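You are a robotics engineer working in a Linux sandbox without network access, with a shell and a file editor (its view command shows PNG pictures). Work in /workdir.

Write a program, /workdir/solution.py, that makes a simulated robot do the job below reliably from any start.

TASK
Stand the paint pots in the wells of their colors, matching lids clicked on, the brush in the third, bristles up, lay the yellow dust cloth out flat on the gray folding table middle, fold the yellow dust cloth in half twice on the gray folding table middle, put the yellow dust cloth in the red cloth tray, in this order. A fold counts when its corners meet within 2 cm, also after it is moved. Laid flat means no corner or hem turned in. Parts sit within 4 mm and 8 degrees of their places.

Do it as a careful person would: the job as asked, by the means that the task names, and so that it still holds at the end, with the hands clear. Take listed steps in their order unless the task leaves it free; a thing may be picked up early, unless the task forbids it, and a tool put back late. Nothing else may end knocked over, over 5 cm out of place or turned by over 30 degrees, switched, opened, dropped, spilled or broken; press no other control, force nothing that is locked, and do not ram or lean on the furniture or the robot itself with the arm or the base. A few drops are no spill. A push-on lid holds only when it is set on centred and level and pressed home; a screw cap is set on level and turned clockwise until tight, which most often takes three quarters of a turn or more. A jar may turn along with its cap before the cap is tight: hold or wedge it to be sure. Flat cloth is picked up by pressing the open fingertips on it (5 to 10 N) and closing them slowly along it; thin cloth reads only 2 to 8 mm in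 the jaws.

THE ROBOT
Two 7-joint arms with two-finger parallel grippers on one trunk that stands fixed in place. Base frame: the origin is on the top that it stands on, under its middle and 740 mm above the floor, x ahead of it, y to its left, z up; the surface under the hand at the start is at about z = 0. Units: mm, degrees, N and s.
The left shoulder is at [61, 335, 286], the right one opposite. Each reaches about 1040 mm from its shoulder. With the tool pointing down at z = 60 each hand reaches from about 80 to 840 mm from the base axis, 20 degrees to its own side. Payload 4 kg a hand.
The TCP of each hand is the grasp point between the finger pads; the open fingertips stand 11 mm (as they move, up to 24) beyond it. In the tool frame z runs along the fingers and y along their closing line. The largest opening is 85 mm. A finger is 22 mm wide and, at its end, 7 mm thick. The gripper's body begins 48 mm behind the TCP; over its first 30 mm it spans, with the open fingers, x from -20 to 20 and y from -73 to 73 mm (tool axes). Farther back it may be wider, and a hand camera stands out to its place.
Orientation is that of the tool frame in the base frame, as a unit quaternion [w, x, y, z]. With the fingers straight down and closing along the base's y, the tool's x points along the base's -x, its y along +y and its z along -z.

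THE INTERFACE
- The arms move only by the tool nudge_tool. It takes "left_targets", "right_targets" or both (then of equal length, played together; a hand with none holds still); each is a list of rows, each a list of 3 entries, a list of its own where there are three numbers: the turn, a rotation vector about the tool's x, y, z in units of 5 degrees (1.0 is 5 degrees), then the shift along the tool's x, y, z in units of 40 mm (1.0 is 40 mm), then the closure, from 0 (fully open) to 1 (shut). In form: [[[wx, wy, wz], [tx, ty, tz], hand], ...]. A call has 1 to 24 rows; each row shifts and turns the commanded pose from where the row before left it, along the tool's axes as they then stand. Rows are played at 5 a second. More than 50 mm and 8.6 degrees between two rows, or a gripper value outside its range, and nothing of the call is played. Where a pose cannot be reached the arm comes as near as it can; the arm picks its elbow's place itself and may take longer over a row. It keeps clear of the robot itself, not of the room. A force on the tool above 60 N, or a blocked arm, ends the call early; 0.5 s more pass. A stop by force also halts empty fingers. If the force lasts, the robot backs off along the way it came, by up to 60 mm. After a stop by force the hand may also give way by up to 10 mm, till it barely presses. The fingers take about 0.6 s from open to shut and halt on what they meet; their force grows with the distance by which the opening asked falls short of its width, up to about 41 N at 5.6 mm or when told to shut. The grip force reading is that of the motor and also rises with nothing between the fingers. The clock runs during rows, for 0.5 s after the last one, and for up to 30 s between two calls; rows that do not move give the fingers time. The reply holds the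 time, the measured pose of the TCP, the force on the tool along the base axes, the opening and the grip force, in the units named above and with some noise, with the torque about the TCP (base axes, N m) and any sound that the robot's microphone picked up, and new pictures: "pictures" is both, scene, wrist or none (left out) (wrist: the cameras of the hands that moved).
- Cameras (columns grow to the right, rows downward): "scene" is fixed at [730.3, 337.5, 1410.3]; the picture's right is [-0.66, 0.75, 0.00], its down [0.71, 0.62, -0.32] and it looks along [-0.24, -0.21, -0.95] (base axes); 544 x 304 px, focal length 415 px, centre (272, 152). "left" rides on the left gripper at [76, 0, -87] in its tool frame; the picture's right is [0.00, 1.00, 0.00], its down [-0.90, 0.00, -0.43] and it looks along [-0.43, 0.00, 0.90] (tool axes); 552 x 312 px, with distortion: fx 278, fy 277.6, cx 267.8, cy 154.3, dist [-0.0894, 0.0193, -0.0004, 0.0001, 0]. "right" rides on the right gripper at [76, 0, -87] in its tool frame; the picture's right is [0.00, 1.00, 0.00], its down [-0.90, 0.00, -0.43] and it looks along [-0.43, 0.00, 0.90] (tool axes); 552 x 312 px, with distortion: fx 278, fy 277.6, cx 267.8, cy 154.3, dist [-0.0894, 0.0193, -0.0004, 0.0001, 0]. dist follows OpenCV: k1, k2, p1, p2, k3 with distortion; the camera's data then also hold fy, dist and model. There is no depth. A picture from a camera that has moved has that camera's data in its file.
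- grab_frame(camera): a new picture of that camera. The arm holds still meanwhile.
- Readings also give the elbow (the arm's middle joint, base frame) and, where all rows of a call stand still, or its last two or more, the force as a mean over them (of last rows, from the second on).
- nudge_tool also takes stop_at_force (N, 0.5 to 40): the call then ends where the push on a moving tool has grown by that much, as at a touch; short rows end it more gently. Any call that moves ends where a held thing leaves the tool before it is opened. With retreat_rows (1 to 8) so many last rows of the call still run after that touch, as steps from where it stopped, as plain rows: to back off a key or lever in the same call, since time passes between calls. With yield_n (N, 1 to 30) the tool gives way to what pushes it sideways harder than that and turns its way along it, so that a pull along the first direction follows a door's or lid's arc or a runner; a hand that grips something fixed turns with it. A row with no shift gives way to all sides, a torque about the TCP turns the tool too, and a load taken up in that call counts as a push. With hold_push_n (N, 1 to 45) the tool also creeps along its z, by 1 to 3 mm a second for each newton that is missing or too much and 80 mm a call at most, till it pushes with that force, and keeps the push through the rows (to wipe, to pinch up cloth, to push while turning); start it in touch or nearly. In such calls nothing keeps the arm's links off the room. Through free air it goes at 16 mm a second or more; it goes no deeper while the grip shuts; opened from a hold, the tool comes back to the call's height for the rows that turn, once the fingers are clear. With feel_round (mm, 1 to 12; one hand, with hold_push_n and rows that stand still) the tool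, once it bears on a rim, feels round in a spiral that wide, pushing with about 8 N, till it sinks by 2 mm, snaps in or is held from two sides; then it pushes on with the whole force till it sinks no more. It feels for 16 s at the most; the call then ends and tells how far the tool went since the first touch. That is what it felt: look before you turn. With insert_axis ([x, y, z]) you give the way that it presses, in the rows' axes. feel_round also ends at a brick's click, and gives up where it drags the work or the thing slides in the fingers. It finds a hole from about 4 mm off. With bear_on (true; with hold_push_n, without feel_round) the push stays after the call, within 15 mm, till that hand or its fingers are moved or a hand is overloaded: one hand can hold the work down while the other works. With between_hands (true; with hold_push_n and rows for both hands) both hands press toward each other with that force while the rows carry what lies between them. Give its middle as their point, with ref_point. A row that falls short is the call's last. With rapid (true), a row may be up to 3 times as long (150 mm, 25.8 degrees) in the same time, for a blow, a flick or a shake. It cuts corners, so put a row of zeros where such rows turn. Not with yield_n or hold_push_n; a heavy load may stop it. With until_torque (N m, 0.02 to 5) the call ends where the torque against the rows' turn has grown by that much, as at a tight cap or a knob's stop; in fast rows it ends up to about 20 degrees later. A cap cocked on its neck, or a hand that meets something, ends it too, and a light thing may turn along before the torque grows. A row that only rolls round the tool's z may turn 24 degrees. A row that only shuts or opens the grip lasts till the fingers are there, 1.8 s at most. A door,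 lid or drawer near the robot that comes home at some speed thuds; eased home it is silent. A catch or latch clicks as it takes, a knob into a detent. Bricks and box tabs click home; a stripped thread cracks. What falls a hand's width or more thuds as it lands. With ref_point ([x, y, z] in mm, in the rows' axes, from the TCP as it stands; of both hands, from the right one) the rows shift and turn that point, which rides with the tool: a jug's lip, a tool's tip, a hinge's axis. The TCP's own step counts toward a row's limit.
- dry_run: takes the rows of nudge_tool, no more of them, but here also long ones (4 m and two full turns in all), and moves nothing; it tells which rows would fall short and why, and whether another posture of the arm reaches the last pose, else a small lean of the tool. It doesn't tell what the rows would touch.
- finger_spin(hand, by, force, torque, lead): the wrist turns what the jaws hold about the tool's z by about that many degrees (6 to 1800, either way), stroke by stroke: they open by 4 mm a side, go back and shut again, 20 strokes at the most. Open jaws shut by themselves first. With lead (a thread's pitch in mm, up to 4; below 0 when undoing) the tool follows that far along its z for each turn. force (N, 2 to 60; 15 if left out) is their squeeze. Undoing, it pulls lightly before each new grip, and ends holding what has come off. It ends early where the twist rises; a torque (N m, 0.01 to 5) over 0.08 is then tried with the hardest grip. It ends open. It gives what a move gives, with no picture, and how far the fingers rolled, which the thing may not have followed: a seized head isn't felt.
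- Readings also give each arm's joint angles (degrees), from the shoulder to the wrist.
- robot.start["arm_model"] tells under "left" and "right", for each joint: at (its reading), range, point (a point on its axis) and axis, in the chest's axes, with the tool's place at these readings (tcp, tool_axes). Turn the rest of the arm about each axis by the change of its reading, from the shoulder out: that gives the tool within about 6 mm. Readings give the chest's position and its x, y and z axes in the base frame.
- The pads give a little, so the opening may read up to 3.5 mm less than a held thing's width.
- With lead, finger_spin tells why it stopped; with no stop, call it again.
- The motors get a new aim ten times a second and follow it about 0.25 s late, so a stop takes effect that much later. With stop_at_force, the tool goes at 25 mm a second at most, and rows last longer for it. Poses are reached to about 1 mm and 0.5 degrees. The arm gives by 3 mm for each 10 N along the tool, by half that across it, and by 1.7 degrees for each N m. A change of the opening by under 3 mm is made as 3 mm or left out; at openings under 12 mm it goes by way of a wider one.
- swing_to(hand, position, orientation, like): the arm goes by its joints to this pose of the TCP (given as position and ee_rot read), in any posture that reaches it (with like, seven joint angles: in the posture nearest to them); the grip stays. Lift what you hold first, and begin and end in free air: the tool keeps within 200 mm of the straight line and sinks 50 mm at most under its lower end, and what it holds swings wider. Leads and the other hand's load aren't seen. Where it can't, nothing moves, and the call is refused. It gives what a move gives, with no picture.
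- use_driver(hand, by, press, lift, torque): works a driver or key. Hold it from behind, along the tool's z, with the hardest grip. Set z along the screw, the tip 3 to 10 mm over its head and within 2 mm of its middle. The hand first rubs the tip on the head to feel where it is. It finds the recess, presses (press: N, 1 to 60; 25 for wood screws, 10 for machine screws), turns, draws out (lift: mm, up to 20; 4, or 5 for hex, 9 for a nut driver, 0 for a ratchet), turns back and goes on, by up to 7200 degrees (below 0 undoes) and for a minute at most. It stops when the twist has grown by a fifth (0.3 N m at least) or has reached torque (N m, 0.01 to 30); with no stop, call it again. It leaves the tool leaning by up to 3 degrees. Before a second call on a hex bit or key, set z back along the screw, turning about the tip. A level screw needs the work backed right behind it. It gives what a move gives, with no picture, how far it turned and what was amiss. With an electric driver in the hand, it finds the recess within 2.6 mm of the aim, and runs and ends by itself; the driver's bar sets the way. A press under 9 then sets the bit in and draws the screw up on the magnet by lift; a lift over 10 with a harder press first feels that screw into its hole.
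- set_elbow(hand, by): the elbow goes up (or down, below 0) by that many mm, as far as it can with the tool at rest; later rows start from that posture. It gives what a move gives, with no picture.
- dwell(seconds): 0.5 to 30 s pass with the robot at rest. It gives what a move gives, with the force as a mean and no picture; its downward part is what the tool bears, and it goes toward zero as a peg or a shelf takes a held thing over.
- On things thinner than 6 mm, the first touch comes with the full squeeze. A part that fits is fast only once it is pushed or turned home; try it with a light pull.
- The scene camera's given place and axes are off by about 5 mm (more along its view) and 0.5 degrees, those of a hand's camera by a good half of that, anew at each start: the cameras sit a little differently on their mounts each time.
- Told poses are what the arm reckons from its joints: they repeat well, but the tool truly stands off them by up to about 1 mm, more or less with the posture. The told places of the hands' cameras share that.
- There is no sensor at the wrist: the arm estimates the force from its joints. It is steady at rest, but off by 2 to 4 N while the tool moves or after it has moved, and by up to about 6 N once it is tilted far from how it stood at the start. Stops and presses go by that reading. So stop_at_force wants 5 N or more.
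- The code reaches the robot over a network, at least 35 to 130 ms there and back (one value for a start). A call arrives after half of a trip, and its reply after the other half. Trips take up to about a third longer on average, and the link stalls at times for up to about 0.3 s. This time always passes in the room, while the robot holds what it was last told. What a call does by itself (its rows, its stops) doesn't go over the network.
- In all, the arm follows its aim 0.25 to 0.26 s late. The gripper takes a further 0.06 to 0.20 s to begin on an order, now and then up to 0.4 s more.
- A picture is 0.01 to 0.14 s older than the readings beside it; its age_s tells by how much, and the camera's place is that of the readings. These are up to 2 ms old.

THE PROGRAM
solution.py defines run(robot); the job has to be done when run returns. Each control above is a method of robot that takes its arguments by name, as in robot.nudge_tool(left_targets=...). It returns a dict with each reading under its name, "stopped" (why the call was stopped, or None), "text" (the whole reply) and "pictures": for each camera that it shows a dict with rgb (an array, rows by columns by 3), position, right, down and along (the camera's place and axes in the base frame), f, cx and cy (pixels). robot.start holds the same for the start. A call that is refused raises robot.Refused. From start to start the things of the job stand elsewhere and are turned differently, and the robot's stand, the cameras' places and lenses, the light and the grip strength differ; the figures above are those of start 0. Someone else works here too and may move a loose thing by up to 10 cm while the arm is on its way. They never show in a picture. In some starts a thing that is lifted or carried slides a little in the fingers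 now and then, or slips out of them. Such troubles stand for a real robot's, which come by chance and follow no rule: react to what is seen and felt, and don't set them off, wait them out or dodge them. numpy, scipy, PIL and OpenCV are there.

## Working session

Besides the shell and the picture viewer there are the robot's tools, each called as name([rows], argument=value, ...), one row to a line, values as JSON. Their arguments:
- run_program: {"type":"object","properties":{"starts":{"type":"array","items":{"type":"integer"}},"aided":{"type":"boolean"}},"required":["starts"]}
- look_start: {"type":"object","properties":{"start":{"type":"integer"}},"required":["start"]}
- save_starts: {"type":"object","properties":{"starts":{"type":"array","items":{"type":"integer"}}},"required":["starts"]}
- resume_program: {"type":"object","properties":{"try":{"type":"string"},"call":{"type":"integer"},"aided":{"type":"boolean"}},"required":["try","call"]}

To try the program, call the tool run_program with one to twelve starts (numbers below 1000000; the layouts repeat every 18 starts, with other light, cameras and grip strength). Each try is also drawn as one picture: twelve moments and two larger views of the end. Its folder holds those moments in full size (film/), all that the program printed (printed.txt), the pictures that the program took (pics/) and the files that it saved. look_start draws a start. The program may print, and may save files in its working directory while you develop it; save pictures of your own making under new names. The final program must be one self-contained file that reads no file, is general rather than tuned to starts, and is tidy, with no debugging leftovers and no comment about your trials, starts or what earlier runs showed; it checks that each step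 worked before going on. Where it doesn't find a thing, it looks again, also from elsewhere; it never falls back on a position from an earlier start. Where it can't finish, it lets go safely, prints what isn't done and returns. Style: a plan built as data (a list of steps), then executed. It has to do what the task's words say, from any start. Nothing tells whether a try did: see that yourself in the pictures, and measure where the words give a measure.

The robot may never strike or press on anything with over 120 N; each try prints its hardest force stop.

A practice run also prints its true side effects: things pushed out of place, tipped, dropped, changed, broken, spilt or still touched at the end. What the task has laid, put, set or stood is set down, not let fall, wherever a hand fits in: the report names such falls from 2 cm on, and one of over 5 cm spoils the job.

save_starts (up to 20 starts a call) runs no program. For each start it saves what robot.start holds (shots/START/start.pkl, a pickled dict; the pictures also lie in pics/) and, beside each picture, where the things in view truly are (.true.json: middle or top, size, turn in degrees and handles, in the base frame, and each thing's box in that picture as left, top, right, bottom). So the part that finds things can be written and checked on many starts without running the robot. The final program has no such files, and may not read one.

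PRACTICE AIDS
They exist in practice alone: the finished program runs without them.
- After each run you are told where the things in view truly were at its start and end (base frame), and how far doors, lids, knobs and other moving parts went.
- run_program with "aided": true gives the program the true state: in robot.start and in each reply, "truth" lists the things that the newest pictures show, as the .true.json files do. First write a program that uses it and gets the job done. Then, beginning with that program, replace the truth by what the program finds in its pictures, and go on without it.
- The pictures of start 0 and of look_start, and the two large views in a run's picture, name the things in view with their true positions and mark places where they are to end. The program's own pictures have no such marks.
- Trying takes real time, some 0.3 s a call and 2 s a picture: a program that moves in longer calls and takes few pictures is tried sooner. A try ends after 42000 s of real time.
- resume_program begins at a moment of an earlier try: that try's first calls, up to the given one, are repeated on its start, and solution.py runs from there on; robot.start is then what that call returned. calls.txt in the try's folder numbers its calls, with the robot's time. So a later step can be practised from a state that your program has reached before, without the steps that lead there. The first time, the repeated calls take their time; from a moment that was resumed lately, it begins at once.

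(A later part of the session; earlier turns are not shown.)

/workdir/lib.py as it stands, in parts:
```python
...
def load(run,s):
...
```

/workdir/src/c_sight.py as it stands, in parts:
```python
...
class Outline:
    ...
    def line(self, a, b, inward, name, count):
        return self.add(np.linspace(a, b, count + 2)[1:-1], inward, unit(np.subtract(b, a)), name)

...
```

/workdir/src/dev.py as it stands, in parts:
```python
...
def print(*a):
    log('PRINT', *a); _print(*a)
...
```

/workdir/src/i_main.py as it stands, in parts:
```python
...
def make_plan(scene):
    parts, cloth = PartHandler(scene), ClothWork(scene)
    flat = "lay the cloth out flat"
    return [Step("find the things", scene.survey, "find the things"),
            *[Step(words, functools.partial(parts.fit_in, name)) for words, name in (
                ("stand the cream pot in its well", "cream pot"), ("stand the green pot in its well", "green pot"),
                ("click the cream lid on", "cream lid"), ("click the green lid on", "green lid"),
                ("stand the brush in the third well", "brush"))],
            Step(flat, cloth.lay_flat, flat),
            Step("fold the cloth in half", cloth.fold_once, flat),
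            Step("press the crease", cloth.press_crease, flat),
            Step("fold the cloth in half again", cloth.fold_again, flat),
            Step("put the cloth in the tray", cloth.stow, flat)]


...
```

View /workdir/v/a.png

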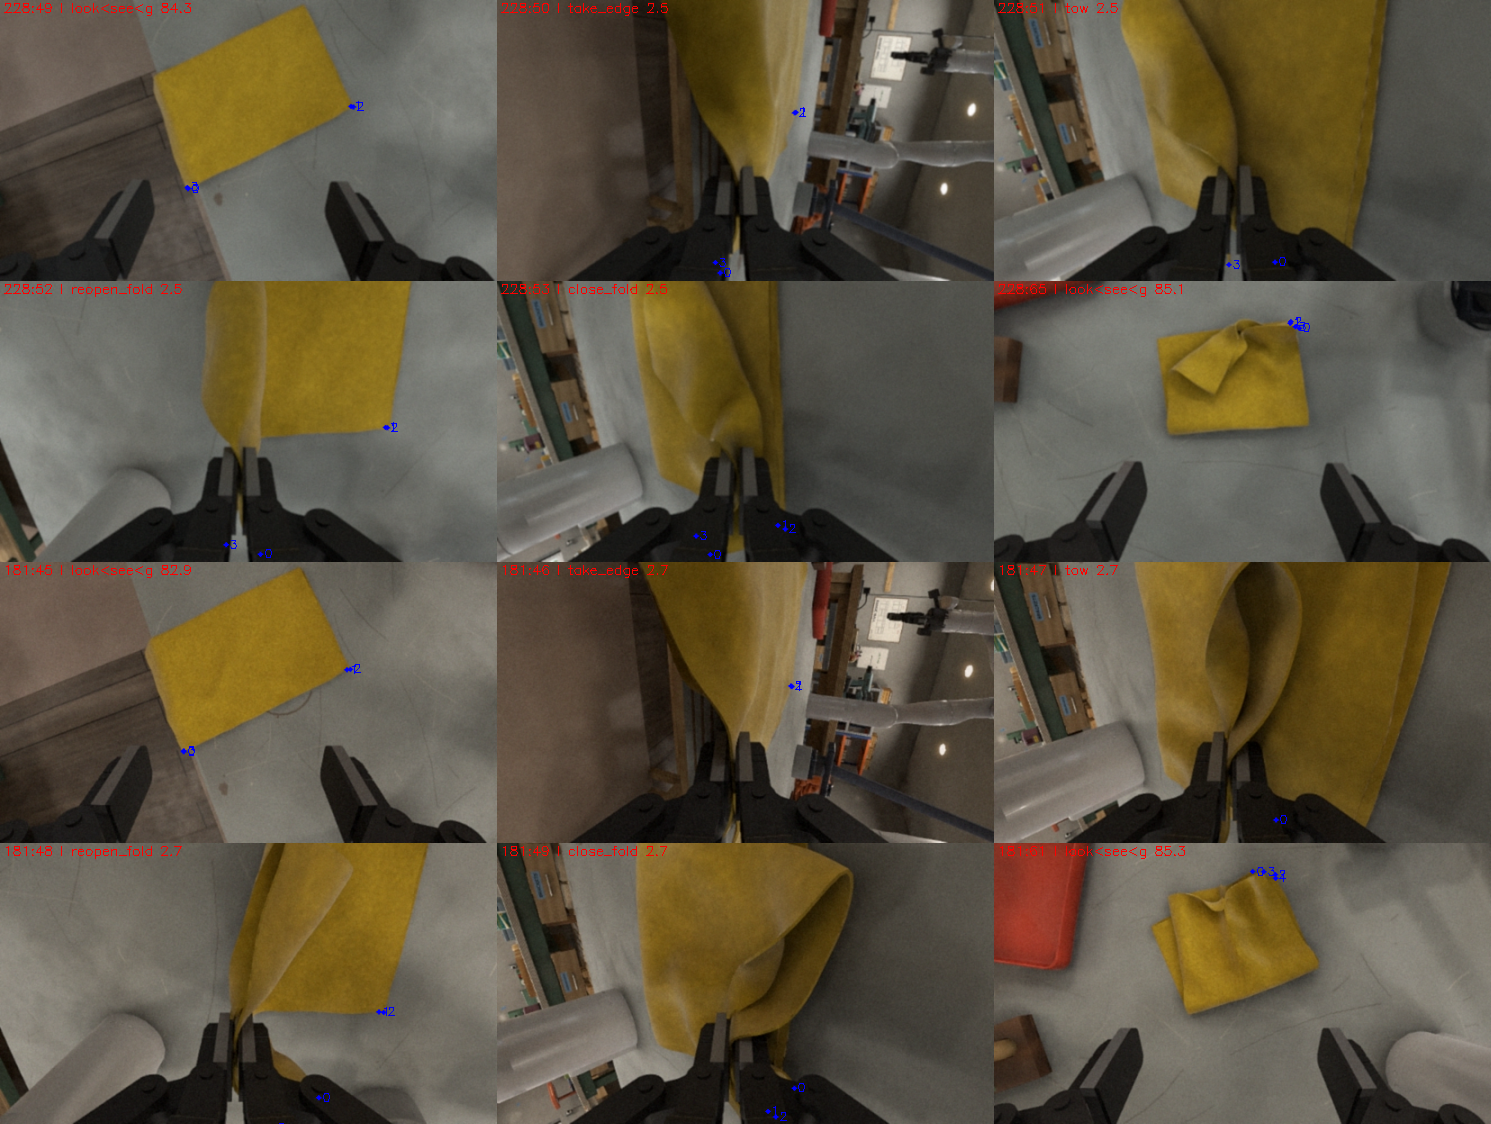

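```bash
cd /workdir; python3 - <<'E'
import json,glob
for s in (0,3,4):
    f=sorted(glob.glob(f'shots/{s}/pics/*scene*.true.json'))[0]
    for t in json.load(open(f)) if isinstance(json.load(open(f)),list) else json.load(open(f)).values():
        if isinstance(t,dict) and 'table' in t['name']: print(s,t)
E
grep -n "HALF_TABLE" src/*.py; cat t_edge.py; sed -n 140,280p src/a_core.py
```

```text
src/e_parts.py:8:HALF_TABLE = np.array([540.0, 450.0])
src/e_parts.py:108:        self.middle = np.array(edges) - HALF_TABLE
src/h_work.py:287:        return self.scene.middle[1] + HALF_TABLE[1]
import sys,os
os.environ['OMP_NUM_THREADS']='1'
import lib,numpy as np
from fake import Fake
M={}; exec(open('solution.py').read(),M); globals().update({k:v for k,v in M.items() if not k.startswith('__')})
np.set_printoptions(precision=0,suppress=True,linewidth=220)
def setup(n):
    r=Fake(n,M); b=Body(r); sc=Scene(b); T=r.T; hc=np.array(T['pot holder']['centre'][:2]); sc.middle=hc-(400,34); b.table=table_top(sc.middle[1]+450)
    sc.holder.xy=hc; sc.tray.xy=np.array(T['red cloth tray']['centre'][:2]); sc.tray.yaw=T['red cloth tray']['yaw']
    for p in sc.parts.values(): p.xy=sc.holder.well(p.colour); p.foot=47 if 'lid' in p.name else 5
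    return r,b,sc
ARC=np.array([(252,4,-70),(240,50,-52),(200,100,-25),(138,122,8),(90,112,28),(55,85,40),(35,52,46),(26,25,48),(24,12,48)],float)
if __name__=='__main__':
  for n in (3,1,4):
    r,b,sc=setup(n); edge=sc.middle[1]+450; print('layout',n,'edge',edge)
    for side in (-90,90):
      for lean in (70,60):
        print(' side',side,'lean',lean)
        for ax in (90,100,110,120):
            out=heading(ax); row=[]
            for x in (280,320,360,400,440,480):
                g=np.array([x,edge+11*abs(out[0])+4]); A=ARC.copy(); A[0,2]=-lean
                keys=np.array([tip_pose(g+out*(a-252),z,ax+side,out*l) for a,z,l in A])
                first=np.array([moved(keys[0],out*55,135,70),moved(keys[0],out*55,0,70),moved(keys[0],opening=70),keys[0]])
                row.append(f"{min(b.rate({b.left:first[None]})[0],999):4.0f}/{min(b.rate({b.left:keys[None]})[0],999):<4.0f}")
            print('   ax',ax,*row)
        self.fore = np.linalg.norm(self.points[5] - self.points[3])

    def forward(self, q):
        """For each posture: the TCP, the tool's axes, and each joint's point and axis."""
        rot, shift = np.tile(np.eye(3), (len(q), 1, 1)), np.zeros((len(q), 3))
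        points, axes = np.empty((len(q), 7, 3)), np.empty((len(q), 7, 3))
        for i, skew in enumerate(self.skews):
            points[:, i], axes[:, i] = rot @ self.points[i] + shift, rot @ self.axes[i]
            angle = (q[:, i] - self.rest[i])[:, None, None]
            rot = rot @ (np.eye(3) + np.sin(angle) * skew + (1 - np.cos(angle)) * (skew @ skew))
            shift = points[:, i] - rot @ self.points[i]
        return rot @ self.tcp + shift, rot @ self.tool, points, axes

    def follow(self, q, poses, rounds=3):
        """The postures that the least joint motion reaches, their joints' points, and the misses in mm."""
        goal, q = axes_of(poses), q.copy()
        for left in range(rounds, -1, -1):
            tcp, tool, points, axes = self.forward(q)
            twist = np.cross(tool, goal, axis=1).sum(2) / 2
            miss = np.c_[poses[:, :3] - tcp, 200 * twist]
            size = np.linalg.norm(miss, axis=1)
            if not left or size.max() < 1:
                return q, points, size
            jac = np.concatenate([np.cross(axes, tcp[:, None] - points), 200 * axes], 2)
            miss *= np.minimum(1, 120 / np.maximum(size, 1e-6))[:, None]
            q += (jac @ np.linalg.solve(jac.transpose(0, 2, 1) @ jac + 60 * np.eye(6), miss[..., None]))[..., 0]

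    def upright(self, poses):
        """The postures with the elbow up that reach these poses."""
        z = axes_of(poses)[:, :, 2]
        arm = poses[:, :3] - WRIST_TO_TCP * z - self.shoulder
        span = np.clip(np.linalg.norm(arm, axis=1), abs(self.upper - self.fore) + 1, self.upper + self.fore - 1)
        azimuth = np.arctan2(arm[:, 1], arm[:, 0])
        lift = np.arctan2(np.hypot(arm[:, 0], arm[:, 1]), arm[:, 2]) - np.arccos(
            (self.upper ** 2 + span ** 2 - self.fore ** 2) / (2 * self.upper * span))
        bend = np.arccos((span ** 2 - self.upper ** 2 - self.fore ** 2) / (2 * self.upper * self.fore))
        pitch = np.arctan2(z[:, 0] * np.cos(azimuth) + z[:, 1] * np.sin(azimuth), z[:, 2]) % (2 * np.pi)
        roll = -self.sign * (np.radians(poses[:, 3]) - azimuth)
        q = np.c_[-self.sign * azimuth, lift, 0 * lift, bend, 0 * lift, pitch - lift - bend, roll]
        return self.follow(q, poses, 12)[0]


def swivel(points):
    """How far the elbow has swung out of the upright plane through the shoulder and the wrist, in degrees."""
    upper, reach = points[..., 3, :] - points[..., 1, :], points[..., 5, :] - points[..., 1, :]
    side = np.cross([0, 0, 1.0], reach)
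    over = np.cross(reach, side) / np.linalg.norm(reach, axis=-1, keepdims=True)
    return abs(np.degrees(np.arctan2((upper * side).sum(-1), (upper * over).sum(-1))))


class Hand:
    """One arm: its model, its newest readings and the pose that it was last told."""

    def __init__(self, side, start):
        self.side = side
        self.sign = 1 if side == "left" else -1
        self.model = Kinematics(start["arm_model"][side], np.array(start["chest position"]), start["chest axes"],
                                self.sign)
        self.read(start)
        self.aim = moved(self.pose, opening=FULL_OPEN)

    def read(self, reply):
        def get(name):
            return np.array(reply[f"{self.side}_{name}"], float)

        w, x, y, z = get("ee_rot")
        self.joints = np.radians(get("joint angles"))
        self.swivel = float(swivel(self.model.forward(self.joints[None])[2])[0])
        self.force = get("wrist_force")
        self.opening = float(get("gripper_width"))
        rolled = self.joints.copy()
        rolled[[4, 6]] = 0
        axes = self.model.forward(rolled[None])[3][0]
        yaw = wrap(bearing(axes[5]) - 90) - self.sign * math.degrees(
            self.joints[6] + self.joints[4] * math.cos(self.joints[5]))
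        self.pose = pose_of(get("position"), Rotation.from_quat([x, y, z, w]).as_matrix(), yaw, self.opening)

    @property
    def twisted(self):
        """Whether the shoulder or the wrist has turned over, so that it bends the other way than in the upright posture."""
        upright = self.model.upright(self.pose[None])[0]
        return bool(np.any((np.degrees(upright[[1, 5]]) > 8) & (np.degrees(self.joints[[1, 5]]) < -8)))

    def braced(self, force):
        """The aim that keeps the hand in its place, and level, while the arm gives under this push from below."""
        _, _, points, axes = self.model.forward(self.joints[None])
        levers = np.cross(axes[0], tip_of(self.pose) - points[0])
        turns = JOINT_GIVE * levers[:, 2] * force / 1000
        shift, tilt = np.radians(turns) @ levers, turns @ axes[0]
        return self.aim - (shift[0], shift[1], 0, 0, -tilt[1], tilt[0], 0)

    def outward(self, xy):
        """The heading from the shoulder to this place: the middle of the wrist's range there."""
        return bearing(np.asarray(xy)[:2] - self.model.shoulder[:2])

    def yaws(self, xy, yaw, period=180.0):
        """The headings, whole periods from this one, that lie in the wrist's range at this place."""
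        middle = self.outward(xy)
        first = middle + wrap(yaw - middle, period)
        count = int(180 / period) + 1
        return [first + k * period for k in range(-count, count + 1) if abs(first + k * period - middle) < 165]


class Path:
    """Rows for one hand or both, gathered before they are played."""

    def __init__(self, *hands):
        self.hands = hands
        self.rows = {hand: [hand.aim] for hand in hands}

    def ends(self):
        return [self.rows[hand][-1] for hand in self.hands]

    def to(self, *goals, speed=220.0, rows=1):
        """Straight on to one pose for each hand, at most at this speed in mm/s."""
        count = max([rows] + [math.ceil(rows_between(a, b, speed / 5) - 1e-6) for a, b in zip(self.ends(), goals)])
        for hand, start, goal in zip(self.hands, self.ends(), goals):
            self.rows[hand] += [start + (goal - start) * i / count for i in range(1, count + 1)]
        return self

    def through(self, keys, speed=220.0):
        """On through a list of poses for each hand, without halting at them."""
        keys = np.array([np.vstack([start, way]) for start, way in zip(self.ends(), keys)])
        legs = [max(rows_between(a, b, speed / 5) for a, b in zip(keys[:, i], keys[:, i + 1])) + 1e-6
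                for i in range(keys.shape[1] - 1)]
        marks = np.r_[0, np.cumsum(legs)]
        times = np.linspace(0, marks[-1], math.ceil(marks[-1]) + 1)[1:]
        for hand, way in zip(self.hands, keys):
            self.rows[hand] += list(np.array([np.interp(times, marks, column) for column in way.T]).T)
        return self

    def up(self, dz, **how):
        return self.to(*[moved(p, dz=dz) for p in self.ends()], **how)

    def grip(self, opening, rows=1):
        return self.to(*[moved(p, opening=opening) for p in self.ends()], rows=rows)

    def wait(self, rows):
        return self.to(*self.ends(), rows=rows)
```

```bash
cd /workdir; cat src/b_plan.py
```

```text
# ---------------------------------------------------------------- rehearsing a motion

FORBIDDEN = 100.0               # the cost from which a way is not gone
SAFE_HEIGHT = 130.0             # fingertips this high pass over all that stands on the table
SWING_HEIGHT = 180.0            # and from this height they do so in a swing, which may sink

# Balls that cover the hand, in the tool's axes: x, y when shut, y gained for each mm of opening, z, radius.
FINGER_BALLS = np.array([(x, s * y, s * 0.5, z, r) for s in (-1, 1) for x, y, z, r in (
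    (-6, 3, -5, 5), (6, 3, -5, 5), (-5, 5, -18, 7), (5, 5, -18, 7), (0, 9, -32, 11), (0, 16, -48, 15))])
PALM_BALLS = np.array([(0, -41, -0.14, -68, 22), (0, 41, 0.14, -68, 22), (0, 0, 0, -75, 28), (0, 0, 0, -115, 44),
                       (0, 0, 0, -160, 46), (0, 0, 0, -210, 46), (0, 0, 0, -260, 48), (0, 0, 0, -310, 54),
                       (78, 0, 0, -97, 33), (45, 0, 0, -120, 30), (-20, 0, 0, -92, 32)])
HAND_BALLS = np.vstack([FINGER_BALLS, PALM_BALLS])
COLUMN_HEIGHTS = np.arange(30.0, 300, 50)
BALL_RADII = np.r_[HAND_BALLS[:, 4], [48.0] * 4, [54.0] * 6, [52.0] * len(COLUMN_HEIGHTS)]
OUTER = slice(0, len(HAND_BALLS))
COARSE = np.r_[4, 10, len(FINGER_BALLS):len(BALL_RADII)]
COARSE_RADII = BALL_RADII[COARSE] + np.r_[18, 18, [0] * (len(COARSE) - 2)]
DRIFT_RADII = COARSE_RADII + 16 * (COARSE >= len(HAND_BALLS))       # an elbow's place is less sure than a hand's
# The robot's own middle: its foot, the plate on it, the mast and the head.
TRUNK_BALLS = np.array([(0, 0, 15, 54), (45, 0, 98, 36), (0, 0, 98, 40), (-50, 0, 98, 40), (-100, 0, 98, 45)]
                       + [(-0.27 * z, 0, 100 + z, 32) for z in range(40, 800, 45)] + [(-220, 0, 950, 130)], float)


def hand_balls(poses):
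    opening = poses[..., 6, None]
    z = HAND_BALLS[:, 3] + (np.arange(len(HAND_BALLS)) < len(FINGER_BALLS)) * tip_reach(opening)
    local = np.stack([HAND_BALLS[:, 0] + 0 * z, HAND_BALLS[:, 1] + HAND_BALLS[:, 2] * opening, z], -1)
    return poses[..., None, :3] + local @ np.swapaxes(axes_of(poses), -1, -2)


def arm_balls(model, poses, points):
    shoulder, elbow, wrist = (points[..., i, None, :] for i in (1, 3, 5))
    column = np.c_[np.tile(model.foot[:2], (len(COLUMN_HEIGHTS), 1)), COLUMN_HEIGHTS]
    return np.concatenate([hand_balls(poses),
                           wrist + (elbow - wrist) * np.linspace(0.2, 0.8, 4)[:, None],
                           elbow + (shoulder - elbow) * np.linspace(0, 0.85, 6)[:, None],
                           np.broadcast_to(column, poses.shape[:-1] + column.shape)], -2)


def subdivided(rows, parts):
    """Rows along the second axis, with each step between them cut into so many parts."""
    steps = [rows[:, :-1] + np.diff(rows, axis=1) * i / parts for i in range(1, parts + 1)]
    return np.concatenate([rows[:, :1], np.stack(steps, 2).reshape(len(rows), -1, *rows.shape[2:])], 1)


def gap_between(a, a_radii, b, b_radii):
    """The least gap between two sets of balls, over all leading axes."""
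    square = (a ** 2).sum(-1)[..., :, None] + (b ** 2).sum(-1)[..., None, :] - 2 * a @ np.swapaxes(b, -1, -2)
    return (np.sqrt(np.maximum(square, 0)) - a_radii[:, None] - b_radii).min((-1, -2))


def block(a, b, radius, height):
    """Something that stands on the table: a line in the plane, a radius round it, and its height."""
    return np.array([a[0], a[1], b[0], b[1], radius, height], float)


def table_top(left_edge):
    return block((-1e4, left_edge - 1e5), (1e4, left_edge - 1e5), 1e5, 0)


def plan_gap(xy, blocks):
    """How far each point lies from each block's outline, seen from above."""
    start, line = blocks[:, :2], blocks[:, 2:4] - blocks[:, :2]
    offset = np.asarray(xy)[..., None, :2] - start
    along = np.clip((offset * line).sum(-1) / np.maximum((line ** 2).sum(-1), 1e-9), 0, 1)
    return np.linalg.norm(offset - along[..., None] * line, axis=-1) - blocks[:, 4]


def block_gap(balls, radii, blocks):
    if not len(blocks):
        return np.full(balls.shape[:-2], 1e3)
    blocks = np.array(blocks)
    side, above = plan_gap(balls, blocks), balls[..., 2, None] - blocks[:, 5]
    gap = np.hypot(np.maximum(side, 0), np.maximum(above, 0)) + np.minimum(np.maximum(side, above), 0)
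    return (gap - radii[:, None]).min((-1, -2))


def squeeze(margin, hard, easy):
    """A cost that is nothing with an easy margin, 1 at the hard limit and forbidding beyond it."""
    short = np.maximum(easy - margin, 0) / (easy - hard)
    return np.where(margin < hard, FORBIDDEN * short, short ** 2)


def tightest(margins, hard, easy, leaving=False):
    """The cost of the least margin along the second axis. A way may leave a place that is too tight."""
    return squeeze(margins.min(1) + leaving * np.maximum(hard + 3 - margins[:, 0], 0), hard, easy)


LEANS = np.array([[(x, y) for y in range(-40, 41, 8)] for x in range(-32, 33, 8)], float)


def lean_strains(hand, tips, leans):
    """How hard it comes to the arm to have its fingertips at each place with each of that place's leans."""
    angle = np.radians(np.linalg.norm(leans, axis=-1, keepdims=True))
    back = np.concatenate([-np.radians(leans) * np.sinc(angle / np.pi), np.cos(angle)], -1)
    arm = tips[:, None, None] + back * (WRIST_TO_TCP + 24) - hand.model.shoulder
    span, aside = np.linalg.norm(arm, axis=-1), np.linalg.norm(arm[..., :2], axis=-1)
    trunk = gap_between(tips[:, None, None, None] + back[..., None, :] * np.array([[110.0], [220.0], [330.0]]),
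                        np.full(3, 52.0), TRUNK_BALLS[:9, :3], TRUNK_BALLS[:9, 3])
    return sum((np.maximum(short, 0) / scale) ** 2 for short, scale in (
        (280 - span, 14), (span - 695, 14), (190 - aside, 40), (35 - trunk, 12), (angle[..., 0] - 0.72, 0.03)))


def easy_leans(tips, wishes):
    """For each hand and place of its fingertips, a lean near the wished one that keeps the arm at ease.

    Hands that are near each other splay apart, and lean alike along the line between them."""
    first, last = (tips[hand][:, :2] for hand in (list(tips)[0], list(tips)[-1]))
    span = np.linalg.norm(last - first, axis=1)[:, None, None, None]
    line = np.where(span > 1, (last - first)[:, None, None] / np.maximum(span, 1), [1.0, 0.0])
    grid = LEANS[..., :1] * line + LEANS[..., 1:] * line[..., ::-1] * [-1, 1]
    costs, splays = {}, {}
    for hand, side in zip(tips, (1, -1)):
        splays[hand] = line * side * np.clip((160 - span) / 6, 0, 12) * (span > 1)
        costs[hand] = lean_strains(hand, tips[hand], grid + splays[hand]) \
            + ((grid - wishes[:, None, None]) ** 2).sum(-1) / 15 ** 2
    shared = sum(cost.min(2, keepdims=True) for cost in costs.values())
    leans = {}
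    for hand, cost in costs.items():
        cost = np.where(span[..., 0] < 200, cost - cost.min(2, keepdims=True) + shared, cost)
        weight = np.exp(-4 * (cost - cost.min((1, 2), keepdims=True)))[..., None]
        leans[hand] = (weight * grid).sum((1, 2)) / weight.sum((1, 2)) + splays[hand][:, 0, 0]
    return leans


class Rehearsal:
    """Ways that one hand might go, each a list of key poses, tried on the arm's model."""

    def __init__(self, hand, ways, blocks, steps=3, from_here=False):
        self.ways = np.array(ways)
        model, poses = hand.model, subdivided(self.ways, steps)
        q = np.tile(hand.joints, (len(ways), 1)) if from_here else model.upright(poses[:, 0])
        joints, points, misses = [], [], []
        for i in range(poses.shape[1]):
            q, at, miss = model.follow(q, poses[:, i], 6)
            joints.append(q), points.append(at), misses.append(miss)
        joints, points = np.degrees(np.stack(joints, 1)), np.stack(points, 1)
        self.swivel = swivel(points)
        balls = arm_balls(model, *[subdivided(rows, 4 if from_here else 1) for rows in (poses, points)])
        self.balls, hand_only = balls[:, :, COARSE], (balls[:, :, OUTER], BALL_RADII[OUTER])
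        self.trunk_gap = gap_between(self.balls, DRIFT_RADII, TRUNK_BALLS[:, :3], TRUNK_BALLS[:, 3])
        own, palm = len(BALL_RADII) - len(COLUMN_HEIGHTS) - 1, len(FINGER_BALLS)
        cost = functools.partial(tightest, leaving=from_here)
        self.parts = {
            "reach": squeeze(-np.max(misses, 0), -6.0, -2.0),
            "joints": cost(np.minimum(joints - model.limits[:, 0], model.limits[:, 1] - joints),
                           np.array([8, 8, 8, 2.5, 8, 3, 7]), np.array([40, 30, 60, 14, 50, 15, 35])).sum(1),
            "posture": (np.minimum(joints[:, int(from_here):, 1].min(1), 0) / 16) ** 2 + (self.swivel.max(1) / 40) ** 2,
            "trunk": cost(self.trunk_gap, 8, 35),
            "column": cost(gap_between(*hand_only, balls[:, :, own:], BALL_RADII[own:]), 15, 45),
            "things": 3 * cost(block_gap(*hand_only, blocks[1:]), 1.5, 14),
            "table": cost(block_gap(balls[:, :, palm:own], BALL_RADII[palm:own], blocks[:1]), 6, 20)}
        self.cost = sum(self.parts.values())


class Body:
    """The robot's controls."""

    def __init__(self, robot):
        self.robot = robot
        self.left, self.right = self.hands = [Hand(side, robot.start) for side in ("left", "right")]
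        self.reply = robot.start
        self.heard, self.row_reached = "", 0
        self.table = table_top(1e4)
        self.things = lambda: []

    def blocks(self):
        """The table's top and then all that stands on it."""
        return [self.table] + self.things()

    def other(self, hand):
        return self.right if hand is self.left else self.left

    def take(self, reply):
        self.reply = reply
        self.heard += reply["text"]
        for hand in self.hands:
            hand.read(reply)
        return reply["stopped"]

    @staticmethod
    def row(a, b):
        axes = axes_of(a)
        spin = Rotation.from_matrix(axes.T @ axes_of(b)).as_rotvec(degrees=True) / 5
        return [spin.tolist(), (axes.T @ (b[:3] - a[:3]) / 40).tolist(), float(np.clip(1 - b[6] / FULL_OPEN, 0, 1))]

    def foresee(self, rows):
        """For each hand at each of its rows: how far its elbow will have swung, and the arm's gap to the rest of the robot."""
        trials = [Rehearsal(hand, [poses], [self.table], 1, True) for hand, poses in rows.items()]
        between = gap_between(trials[0].balls, COARSE_RADII, trials[1].balls, COARSE_RADII) if len(trials) == 2 else math.inf
        return (np.array([trial.swivel[0] for trial in trials]),
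                np.array([np.minimum(trial.trunk_gap, between + 12)[0, ::4] for trial in trials]))

    def make_room(self, rows):
        """Raises the elbows if these rows would take an arm too near the rest of the robot; tells whether there is room."""
        if self.foresee(rows)[1].min() >= 14:
            return True
        self.raise_elbows(rows, 9)
        return self.foresee(rows)[1].min() >= 14

    def rows_at_ease(self, path, first):
        """How many rows of a path, from this one on, can be played before an elbow has drifted far, or near the robot."""
        rows = {hand: np.array(path.rows[hand][first:first + 25]) for hand in path.hands}
        if not any(len(poses) > 2 and rows_between(poses.min(0), poses.max(0)) > 1.2 for poses in rows.values()):
            return 24
        swivels, gaps = self.foresee({hand: poses[::2] for hand, poses in rows.items()})
        return min([24, *2 * np.flatnonzero(np.any((swivels > 50) | (swivels > 14) & (gaps < 22), 0)) - 2])

    def play(self, path, **options):
        """Plays a path; tells why it stopped early, or None."""
        first, count = 0, len(path.rows[path.hands[0]]) - 1
        while first < count:
            length = 24 if options else self.rows_at_ease(path, first)
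            if length < 3:
                self.raise_elbows(path.hands, 9)
                length = max(3, self.rows_at_ease(path, first))
            rows = {hand: path.rows[hand][first:first + length + 1] for hand in path.hands}
            targets = {hand.side + "_targets": [self.row(a, b) for a, b in zip(poses, poses[1:])]
                       for hand, poses in rows.items()}
            stopped = self.take(self.robot.nudge_tool(**targets, **options))
            for hand, poses in rows.items():
                hand.aim = poses[-1]
                if stopped or "hold_push_n" in options or rows_between(hand.aim, hand.pose, 1.6, 1.0) > 1:
                    down = axes_of(hand.pose)[:, 2]
                    load = -float(hand.force @ down)
                    hand.aim = moved(hand.pose, opening=hand.aim[6])
                    hand.aim[:3] += down * GIVE * (load if load > 4 and not stopped else 0)
            if stopped:
                row = re.search(r"row (\d+)", stopped)
                self.row_reached = min(count, first + (int(row.group(1)) if row else length))
                return stopped
            first += length
        return None

    def play_out(self, path):
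        """Plays a path to its end, also where the cloth leaves a hand on the way; tells whether it did leave."""
        stopped, left = self.play(path), False
        while stopped:
            if "left the tool" not in stopped:
                raise Trouble(f"the way is barred: {stopped}")
            rest = [path.rows[hand][self.row_reached:] for hand in path.hands]
            path, left = Path(*path.hands).through(rest, 130), True
            stopped = self.play(path)
        return left

    def rate(self, ways):
        """The cost of each way. Both hands go the ways of the same number together; a hand with none rests."""
        trials = [Rehearsal(hand, ways.get(hand, [[self.rest_pose(hand)]]), self.blocks()) for hand in self.hands]
        between = gap_between(trials[0].balls, COARSE_RADII, trials[1].balls, COARSE_RADII)
        return sum(trial.cost + tightest(trial.trunk_gap[:, -4:], 19, 36) for trial in trials) \
            + 2 * tightest(between, 10, 45) + tightest(between[:, -4:], 21, 30)

    def polish(self, ways, stiffness, rounds=5, count=36):
        """Searches at random for leans that make these ways easier; the fingertips keep their places.

        For each key, the stiffness is the cost of ten degrees; the first key keeps its lean. Gives the cost and the ways."""
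        random = np.random.default_rng(0)
        tips = {hand: np.array([np.r_[tip_of(p), p[3:]] for p in way]) for hand, way in ways.items()}
        places = np.linspace(0, 4, len(stiffness))[:, None]
        blend = np.maximum(0, 1 - abs(places - np.arange(1, 5)))
        blend[1:, 0] = np.maximum(blend[1:, 0], places[1:, 0] < 1)
        best, spread = np.zeros((len(ways), 4, 2)), 9.0
        for _ in range(rounds):
            shape = (count,) + best.shape
            draws = best + spread * (random.normal(size=shape) * 0.6 + random.normal(size=(count, 1, 4, 2)) * 0.7) \
                * (random.random((count, 1, 4, 1)) < 0.7)
            draws[0] = best
            offsets = np.zeros((count, len(ways), len(stiffness), 7))
            offsets[..., 4:6] = blend @ draws
            tried = {hand: by_tips(keys + offsets[:, i]) for i, (hand, keys) in enumerate(tips.items())}
            costs = self.rate(tried) + ((offsets / 10) ** 2).sum((1, 3)) @ stiffness
            i = np.argmin(costs)
            best, spread = draws[i], spread * (0.9 if costs[i] > FORBIDDEN else 0.6)
        return float(costs[i]), {hand: keys[i] for hand, keys in tried.items()}

    def swing(self, hand, goal):
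        """Goes by the joints to this pose, with the elbow up; tells what hindered it, or None."""
        if tip_of(hand.aim)[2] < SWING_HEIGHT - 10:
            self.play(Path(hand).up(SWING_HEIGHT - tip_of(hand.aim)[2]))
        x, y, z, w = Rotation.from_matrix(axes_of(goal)).as_quat()
        like = np.degrees(hand.model.upright(goal[None])[0])
        try:
            stopped = self.take(self.robot.swing_to(hand=hand.side, position=goal[:3].tolist(),
                                                    orientation=[w, x, y, z], like=like.tolist()))
        except self.robot.Refused as refusal:
            return str(refusal)
        hand.aim = moved(hand.pose, opening=hand.aim[6])
        return stopped

    def rest_pose(self, hand):
        return pose((410, 450) if hand is self.left else (420, -350), 260, 5, opening=hand.aim[6])

    def routes(self, hand, goal):
        """Ways of five keys from where the hand is to the goal: at once, early or late, over the top or by the side."""
        start, rest = hand.aim, self.rest_pose(hand)
        quarters = [start + (goal - start) * i / 4 for i in range(5)]
        bow = np.outer([0, 0.8, 1, 0.8, 0], np.eye(7)[2] * 90)
        out = np.outer([0, 0.8, 1, 0.8, 0], np.r_[heading(hand.outward(quarters[2])) * 110, np.zeros(5)])
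        rest[3] = quarters[2][3]
        ways = np.array([quarters, quarters + bow, quarters + out, quarters + out + bow,
                         [start, quarters[2], goal, goal, goal], [start, start, start, quarters[2], goal],
                         [start, rest, rest, rest, goal], [start, rest, goal, goal, goal]])
        lengths = [sum(rows_between(a, b) for a, b in zip(way, way[1:])) for way in ways]
        return ways, np.array(lengths) / 25 + [0, 0.1, 0.1, 0.2, 0.3, 0.3, 0.3, 0.3]

    def best_route(self, goals):
        """The best routes of the left and the right hand to their goals, and their cost."""
        routes = [self.routes(hand, goals[hand]) for hand in self.hands]
        trials = [Rehearsal(hand, ways, self.blocks(), from_here=True) for hand, (ways, _) in zip(self.hands, routes)]
        left, right = (trial.cost + extra for trial, (_, extra) in zip(trials, routes))
        gaps = gap_between(trials[0].balls[:, :, None], COARSE_RADII, trials[1].balls.swapaxes(0, 1), COARSE_RADII)
        total = left[:, None] + right + 2 * tightest(gaps, 8, 45, True)
        i, j = np.unravel_index(np.argmin(total), total.shape)
        return (routes[0][0][i], routes[1][0][j]), float(total[i, j])

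    def route(self, goals):
        """The best routes to the goals, and their cost; a hand with no goal gives way if it must."""
        ways, cost = self.best_route({hand: goals.get(hand, hand.aim) for hand in self.hands})
        if len(goals) == 1 and cost > 2:
            aside = self.best_route({hand: goals.get(hand, self.rest_pose(hand)) for hand in self.hands})
            ways, cost = min((ways, cost), (aside[0], aside[1] + 0.5), key=lambda choice: choice[1])
        return ways, cost

    def go(self, ways):
        moving = {hand: way for hand, way in zip(self.hands, ways) if np.ptp(way, axis=0).max() > 1e-6}
        return self.play(Path(*moving).through(moving.values())) if moving else None

    def draw_near(self, goals):
        """Goes a part of the way and sets the elbows right there, since they drift on long ways; tells whether it could."""
        for shares in ((1, 0.7), (0.7, 1), (0.7, 0.7), (1, 0), (0, 1), (0.4, 0.4)):
            ways, cost = self.best_route({hand: hand.aim + (goals.get(hand, hand.aim) - hand.aim) * share
                                          for hand, share in zip(self.hands, shares)})
            if cost < 8:
                stopped = self.go(ways)
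                self.raise_elbows(self.hands, 9)
                return not stopped
        return False

    def travel(self, goals):
        """Takes the hands through free air to these poses."""
        low = [hand for hand in goals if tip_of(hand.aim)[2] < SAFE_HEIGHT - 25
               and np.linalg.norm((hand.aim - goals[hand])[:3]) > 45]
        if low:
            self.play(Path(*low).to(*[moved(hand.aim, dz=SAFE_HEIGHT - tip_of(hand.aim)[2]) for hand in low]))
        self.raise_elbows(goals, 28)
        ways, cost = self.route(goals)
        if cost >= FORBIDDEN and self.draw_near(goals):
            ways, cost = self.route(goals)
        stopped = self.go(ways) if cost < FORBIDDEN else self.swing_round(goals)
        if not stopped and (not self.arrived(goals) or any(hand.twisted for hand in goals)):
            stopped = self.swing_round(goals) or (None if self.arrived(goals) else "an arm fell short")
        if stopped:
            raise Trouble(f"the way is barred: {stopped}")

    def raise_elbows(self, hands, drift):
        """Brings back up the elbows that have swung sideways by more than so many degrees."""
        for hand in hands:
            if hand.swivel > drift:
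                with contextlib.suppress(self.robot.Refused):
                    self.take(self.robot.set_elbow(hand=hand.side, by=150))

    def arrived(self, goals):
        """Whether the hands are at their goals, with the arms at ease."""
        self.raise_elbows(goals, 13)
        return all(rows_between(hand.pose, goal, 12, 5) < 1 and hand.swivel < 40 for hand, goal in goals.items())

    def swing_round(self, goals):
        """Reaches the goals by the joints and by way of the rest poses, where no straight route serves."""
        for hand in sorted(self.hands, key=lambda hand: -hand.sign * hand.aim[1]):
            if rows_between(hand.aim, self.rest_pose(hand)) > 0.5 or hand.swivel > 25 or hand.twisted:
                self.swing(hand, self.rest_pose(hand))
        ways, cost = self.best_route({hand: goals.get(hand, hand.aim) for hand in self.hands})
        if cost < FORBIDDEN:
            return self.go(ways)
        for hand, goal in goals.items():
            stopped = self.swing(hand, moved(goal, dz=max(0.0, SWING_HEIGHT - tip_of(goal)[2])))
            if stopped:
                return stopped
        return self.play(Path(*goals).to(*goals.values()))
```

View /workdir/start0/pics/000_scene.png

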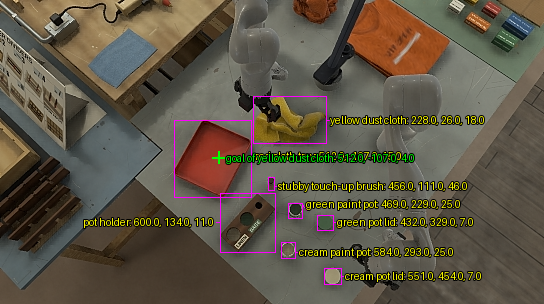

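```bash
cd /workdir; cat > t_top2.py <<'E'
import pickle,sys,numpy as np,cv2
ims=[]
for s in map(int,sys.argv[1:]):
    st=pickle.load(open(f'shots/{s}/start.pkl','rb')); p=st['pictures']['scene']
    xs=np.arange(-300,1000,3.); ys=np.arange(750,-900,-3.)
    X,Y=np.meshgrid(xs,ys); P=np.dstack([X,Y,0*X])-np.array(p['position'])
    d=P@np.array(p['along']); u=p['cx']+p['f']*(P@np.array(p['right']))/d; v=p['cy']+p['f']*(P@np.array(p['down']))/d
    im=cv2.remap(np.ascontiguousarray(p['rgb'][...,::-1]),u.astype('f4'),v.astype('f4'),cv2.INTER_CUBIC)
    for y in range(-800,701,100):
        r=int((750-y)/3); cv2.line(im,(0,r),(12,r),(0,255,0),1); cv2.putText(im,str(y),(14,r+4),0,.35,(0,255,0))
    for x in range(-200,901,200):
        c=int((x+300)/3); cv2.putText(im,str(x),(c-8,545),0,.35,(0,255,0)); cv2.line(im,(c,525),(c,535),(0,255,0),1)
    cv2.putText(im,str(s),(380,20),0,.6,(0,0,255)); ims.append(im)
cv2.imwrite('v/a.png',np.vstack([np.hstack(ims[i:i+3]) for i in range(0,len(ims),3)]))
E
python3 t_top2.py 0 3 4 9 11 2
```

```text
(no output)
```

View /workdir/v/a.png

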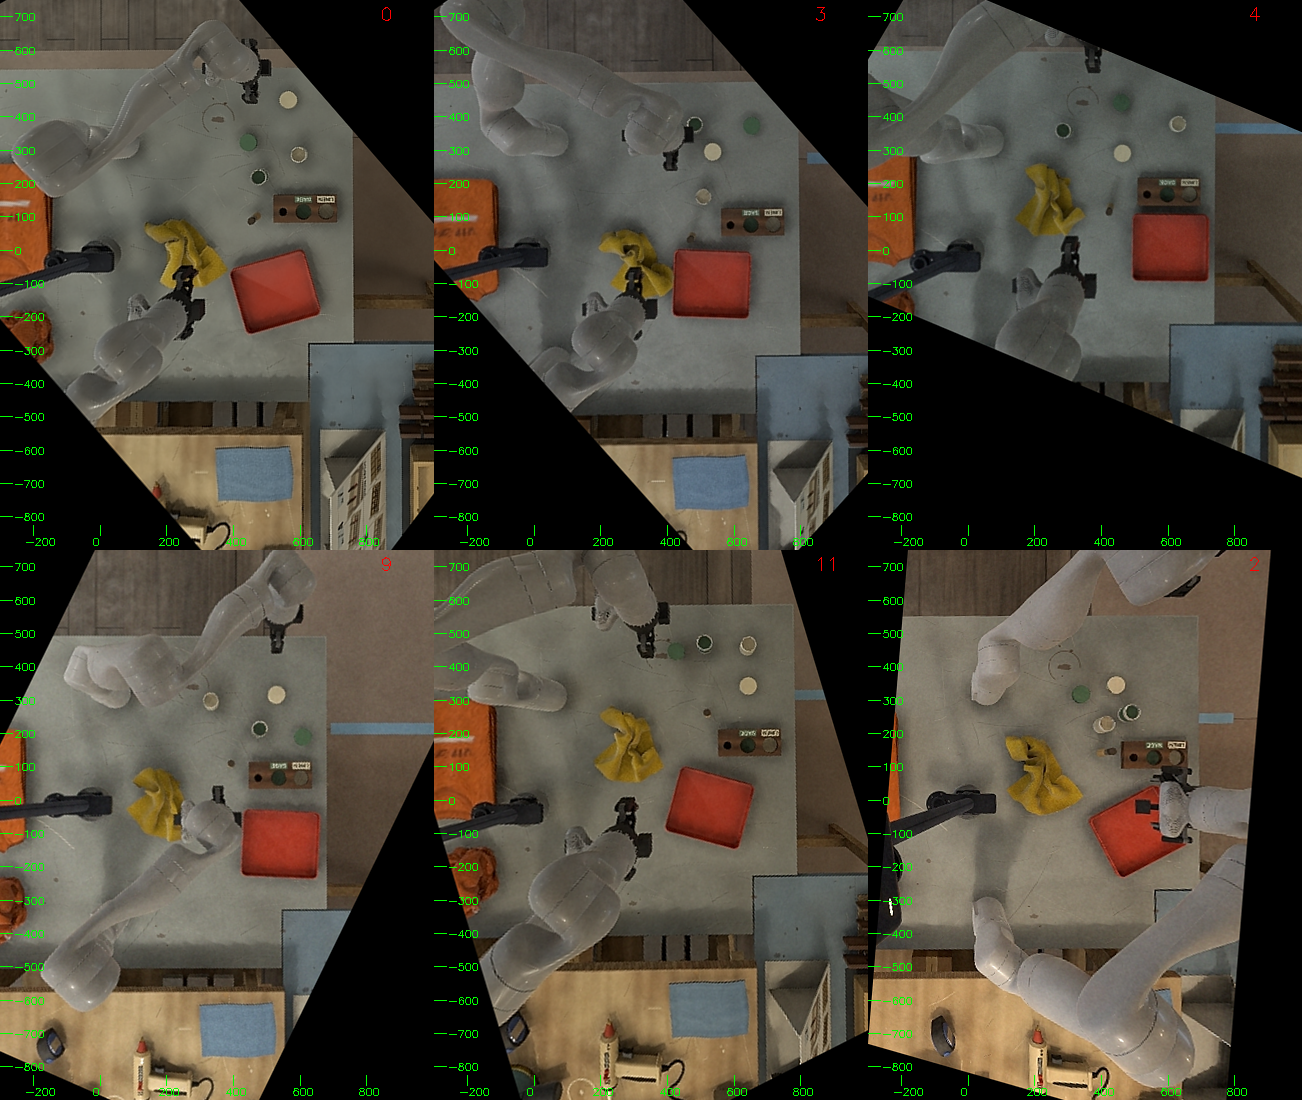

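```bash
cd /workdir; for r in 027 028 030 031; do for d in runs/${r}_start*; do s=${d##*start}; grep -E "^(EV|PRINT)" $d/log.txt | sed 's/^EV //' | awk -v s="$r/$s" '/ pinch F2/{p=1; next} p==1&&/put_back/{p=0} p==1&&/ see /{l=$0; sub(/^[0-9]+ see /,"",l); sub(/\| n[0-9]+ open [0-9.]+/,"",l); sub(/ T\[.*IB/,"",l); printf "\n%s %s", s, l; p=2; next} p==2&&/PRINT/{printf " => %s", substr($0,7,60); p=0} p==2&&/ALL DONE/{match($0,/SPREAD [0-9]+/); printf " => DONE %s", substr($0,RSTART,RLENGTH); p=0}'; done; done | grep -v '^$' | sed 's/fold the cloth in half again: the//; s/put the cloth in the tray/TRAY/' | cut -c1-170; which gcc cc g++ clang tcc; python3 -c "import numba" ; python3 -c "import mujoco"
```

```text
027/85 [169,144,171,128] w3.9 c3.1  top 28 z [1,1,2,4] SPREAD 20 [[16,2],[-2,-1],[-3,-4]] =>  second fold is not true
027/87 [168,138,174,142] w1.2 c2.7  top 34 z [1,3,3,4] SPREAD 15 [[8,7],[-5,1],[-2,-2]] => all done
027/89 [169,135,173,144] w4.9 c8.7  top 27 z [2,2,3,6] SPREAD 16 [[10,-3],[-6,2],[2,2]] => TRAY: a corner of the folded cloth is n
027/92 [165,132,176,152] w3.4 c11.5  top 26 z [1,2,3,5] SPREAD 21 [[10,9],[-11,4],[9,-5]] =>  second fold is not true
028/100 [171,132,160,146] w3.0 c11.3  top 34 z [1,4,6,6] SPREAD 24 [[7,-6],[-1,1],[22,-8]] =>  second fold is not true
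028/101 [167,137,171,139] w1.4 c8.3  top 24 z [1,1,4,8] SPREAD 13 [[6,-5],[-5,-4],[-4,-1]] => DONE SPREAD 15
028/101 [173,146,170,140] w1.1 c3.7  top 21 z [1,7,9,8] SPREAD 17 [[13,-8],[-2,-5],[3,-6]]
028/103 [176,139,164,151] w1.3 c10.0  top 24 z [5,4,5,7] SPREAD 22 [[19,-11],[14,-1],[20,1]] =>  second fold is not true
028/103 [173,131,163,148] w1.9 c6.5  top 30 z [4,5,4,5] SPREAD 17 [[8,-1],[-7,8],[-2,7]]
028/104 [173,129,172,158] w7.1 c19.5  top 30 z [1,4,5,5] SPREAD 42 [[10,-3],[-24,21],[-3,13]] =>  second fold is not true
028/104 [164,141,172,161] w2.6 c7.4  top 23 z [1,1,5,6] SPREAD 35 [[10,-4],[-17,7],[16,-5]] =>  second fold is not true
028/106 [167,143,161,145] w4.9 c5.9  top 39 z [1,1,3,24] SPREAD 50 [[11,-6],[-1,5],[18,37]] => TRAY: the cloth does not lie folded in 
028/107 [166,135,172,142] w2.5 c7.2  top 27 z [2,3,9,9] SPREAD 11 [[7,-3],[-1,0],[4,-1]] => TRAY: the cloth does not lie folded in 
028/109 [168,142,164,139] w2.5 c3.1  top 22 z [1,4,5,9] SPREAD 17 [[8,-4],[-4,-5],[-4,3]] => DONE SPREAD 10
028/109 [167,141,169,137] w7.0 c4.6  top 33 z [1,1,1,3] SPREAD 20 [[13,-2],[-3,3],[-6,4]] => TRAY: a corner of the folded cloth is n
028/97 [170,145,169,144] w1.1 c5.4  top 19 z [1,1,2,3] SPREAD 10 [[8,-6],[2,-2],[6,-5]] => DONE SPREAD 10
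028/97 [166,143,170,143] w0.9 c2.6  top 19 z [1,1,2,4] SPREAD 18 [[13,-3],[-5,-1],[-3,1]] => DONE SPREAD 12
028/98 [169,138,166,143] w1.2 c5.1  top 28 z [1,1,2,4] SPREAD 16 [[13,-5],[-2,-8],[-2,-5]] => DONE SPREAD 11
028/98 [168,141,169,143] w0.9 c4.8  top 19 z [2,1,3,4] SPREAD 13 [[11,-6],[-1,-6],[-2,-5]] => DONE SPREAD 14
028/99 [171,143,168,142] w1.5 c5.8  top 23 z [2,3,5,7] SPREAD 11 [[8,-4],[-1,-9],[8,-7]] => DONE SPREAD 10
028/99 [169,139,172,147] w2.6 c8.9  top 27 z [1,1,7,19] SPREAD 24 [[9,-5],[-2,3],[15,-2]] => TRAY: the fingers missed the folded clo
030/124 [168,144,171,133] w3.9 c8.9  top 30 z [1,1,2,5] SPREAD 15 [[11,-3],[-4,-1],[-1,-1]] => DONE SPREAD 11
030/131 [165,139,174,155] w0.9 c17.0  top 22 z [1,3,2,5] SPREAD 33 [[27,-19],[18,-21],[23,-17]] =>  second fold is not true
030/136 [169,127,164,161] w2.6 c13.4  top 30 z [3,2,2,6] SPREAD 31 [[27,-16],[11,-11],[16,-1]] =>  second fold is not true
030/137 [182,136,163,144] w2.3 c12.1  top 28 z [1,2,3,8] SPREAD 24 [[9,-5],[-4,13],[-6,12]] =>  second fold is not true
030/139 [177,140,170,167] w7.8 c10.3  top 20 z [1,1,5,7] SPREAD 35 [[33,-11],[21,-1],[25,2]] =>  second fold is not true
031/140 [176,140,167,148] w2.6 c8.9  top 25 z [1,2,4,5] SPREAD 19 [[7,-3],[-4,-4],[14,-10]] =>  second fold is not true
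031/142 [168,143,168,146] w1.8 c3.3  top 17 z [2,6,7,8] SPREAD 14 [[13,-6],[3,-4],[9,-4]] => DONE SPREAD 13
031/143 [166,139,181,133] w14.5 c4.7  top 35 z [1,1,2,3] SPREAD 69 [[61,-33],[5,-13],[2,-12]] =>  second fold is not true
031/143 [167,140,169,137] w3.2 c2.7  top 25 z [1,2,6,12] SPREAD 23 [[9,-1],[-10,0],[-10,6]]
031/144 [178,136,164,143] w3.8 c10.5  top 30 z [1,1,1,9] SPREAD 23 [[8,-5],[5,-13],[17,-14]] =>  second fold is not true
031/144 [164,133,173,143] w4.6 c11.4  top 31 z [2,1,2,13] SPREAD 23 [[22,-8],[13,-6],[10,-7]] =>  second fold is not true
031/147 [172,142,169,142] w2.2 c8.2  top 29 z [1,2,2,9] SPREAD 15 [[10,0],[-1,-9],[11,-4]] => DONE SPREAD 33which: no gcc in (/usr/local/sbin:/usr/local/bin:/usr/sbin:/usr/bin:/sbin:/bin)
which: no cc in (/usr/local/sbin:/usr/local/bin:/usr/sbin:/usr/bin:/sbin:/bin)
which: no g++ in (/usr/local/sbin:/usr/local/bin:/usr/sbin:/usr/bin:/sbin:/bin)
which: no clang in (/usr/local/sbin:/usr/local/bin:/usr/sbin:/usr/bin:/sbin:/bin)
which: no tcc in (/usr/local/sbin:/usr/local/bin:/usr/sbin:/usr/bin:/sbin:/bin)
Traceback (most recent call last):
  File "<string>", line 1, in <module>
    import numba
ModuleNotFoundError: No module named 'numba'
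```

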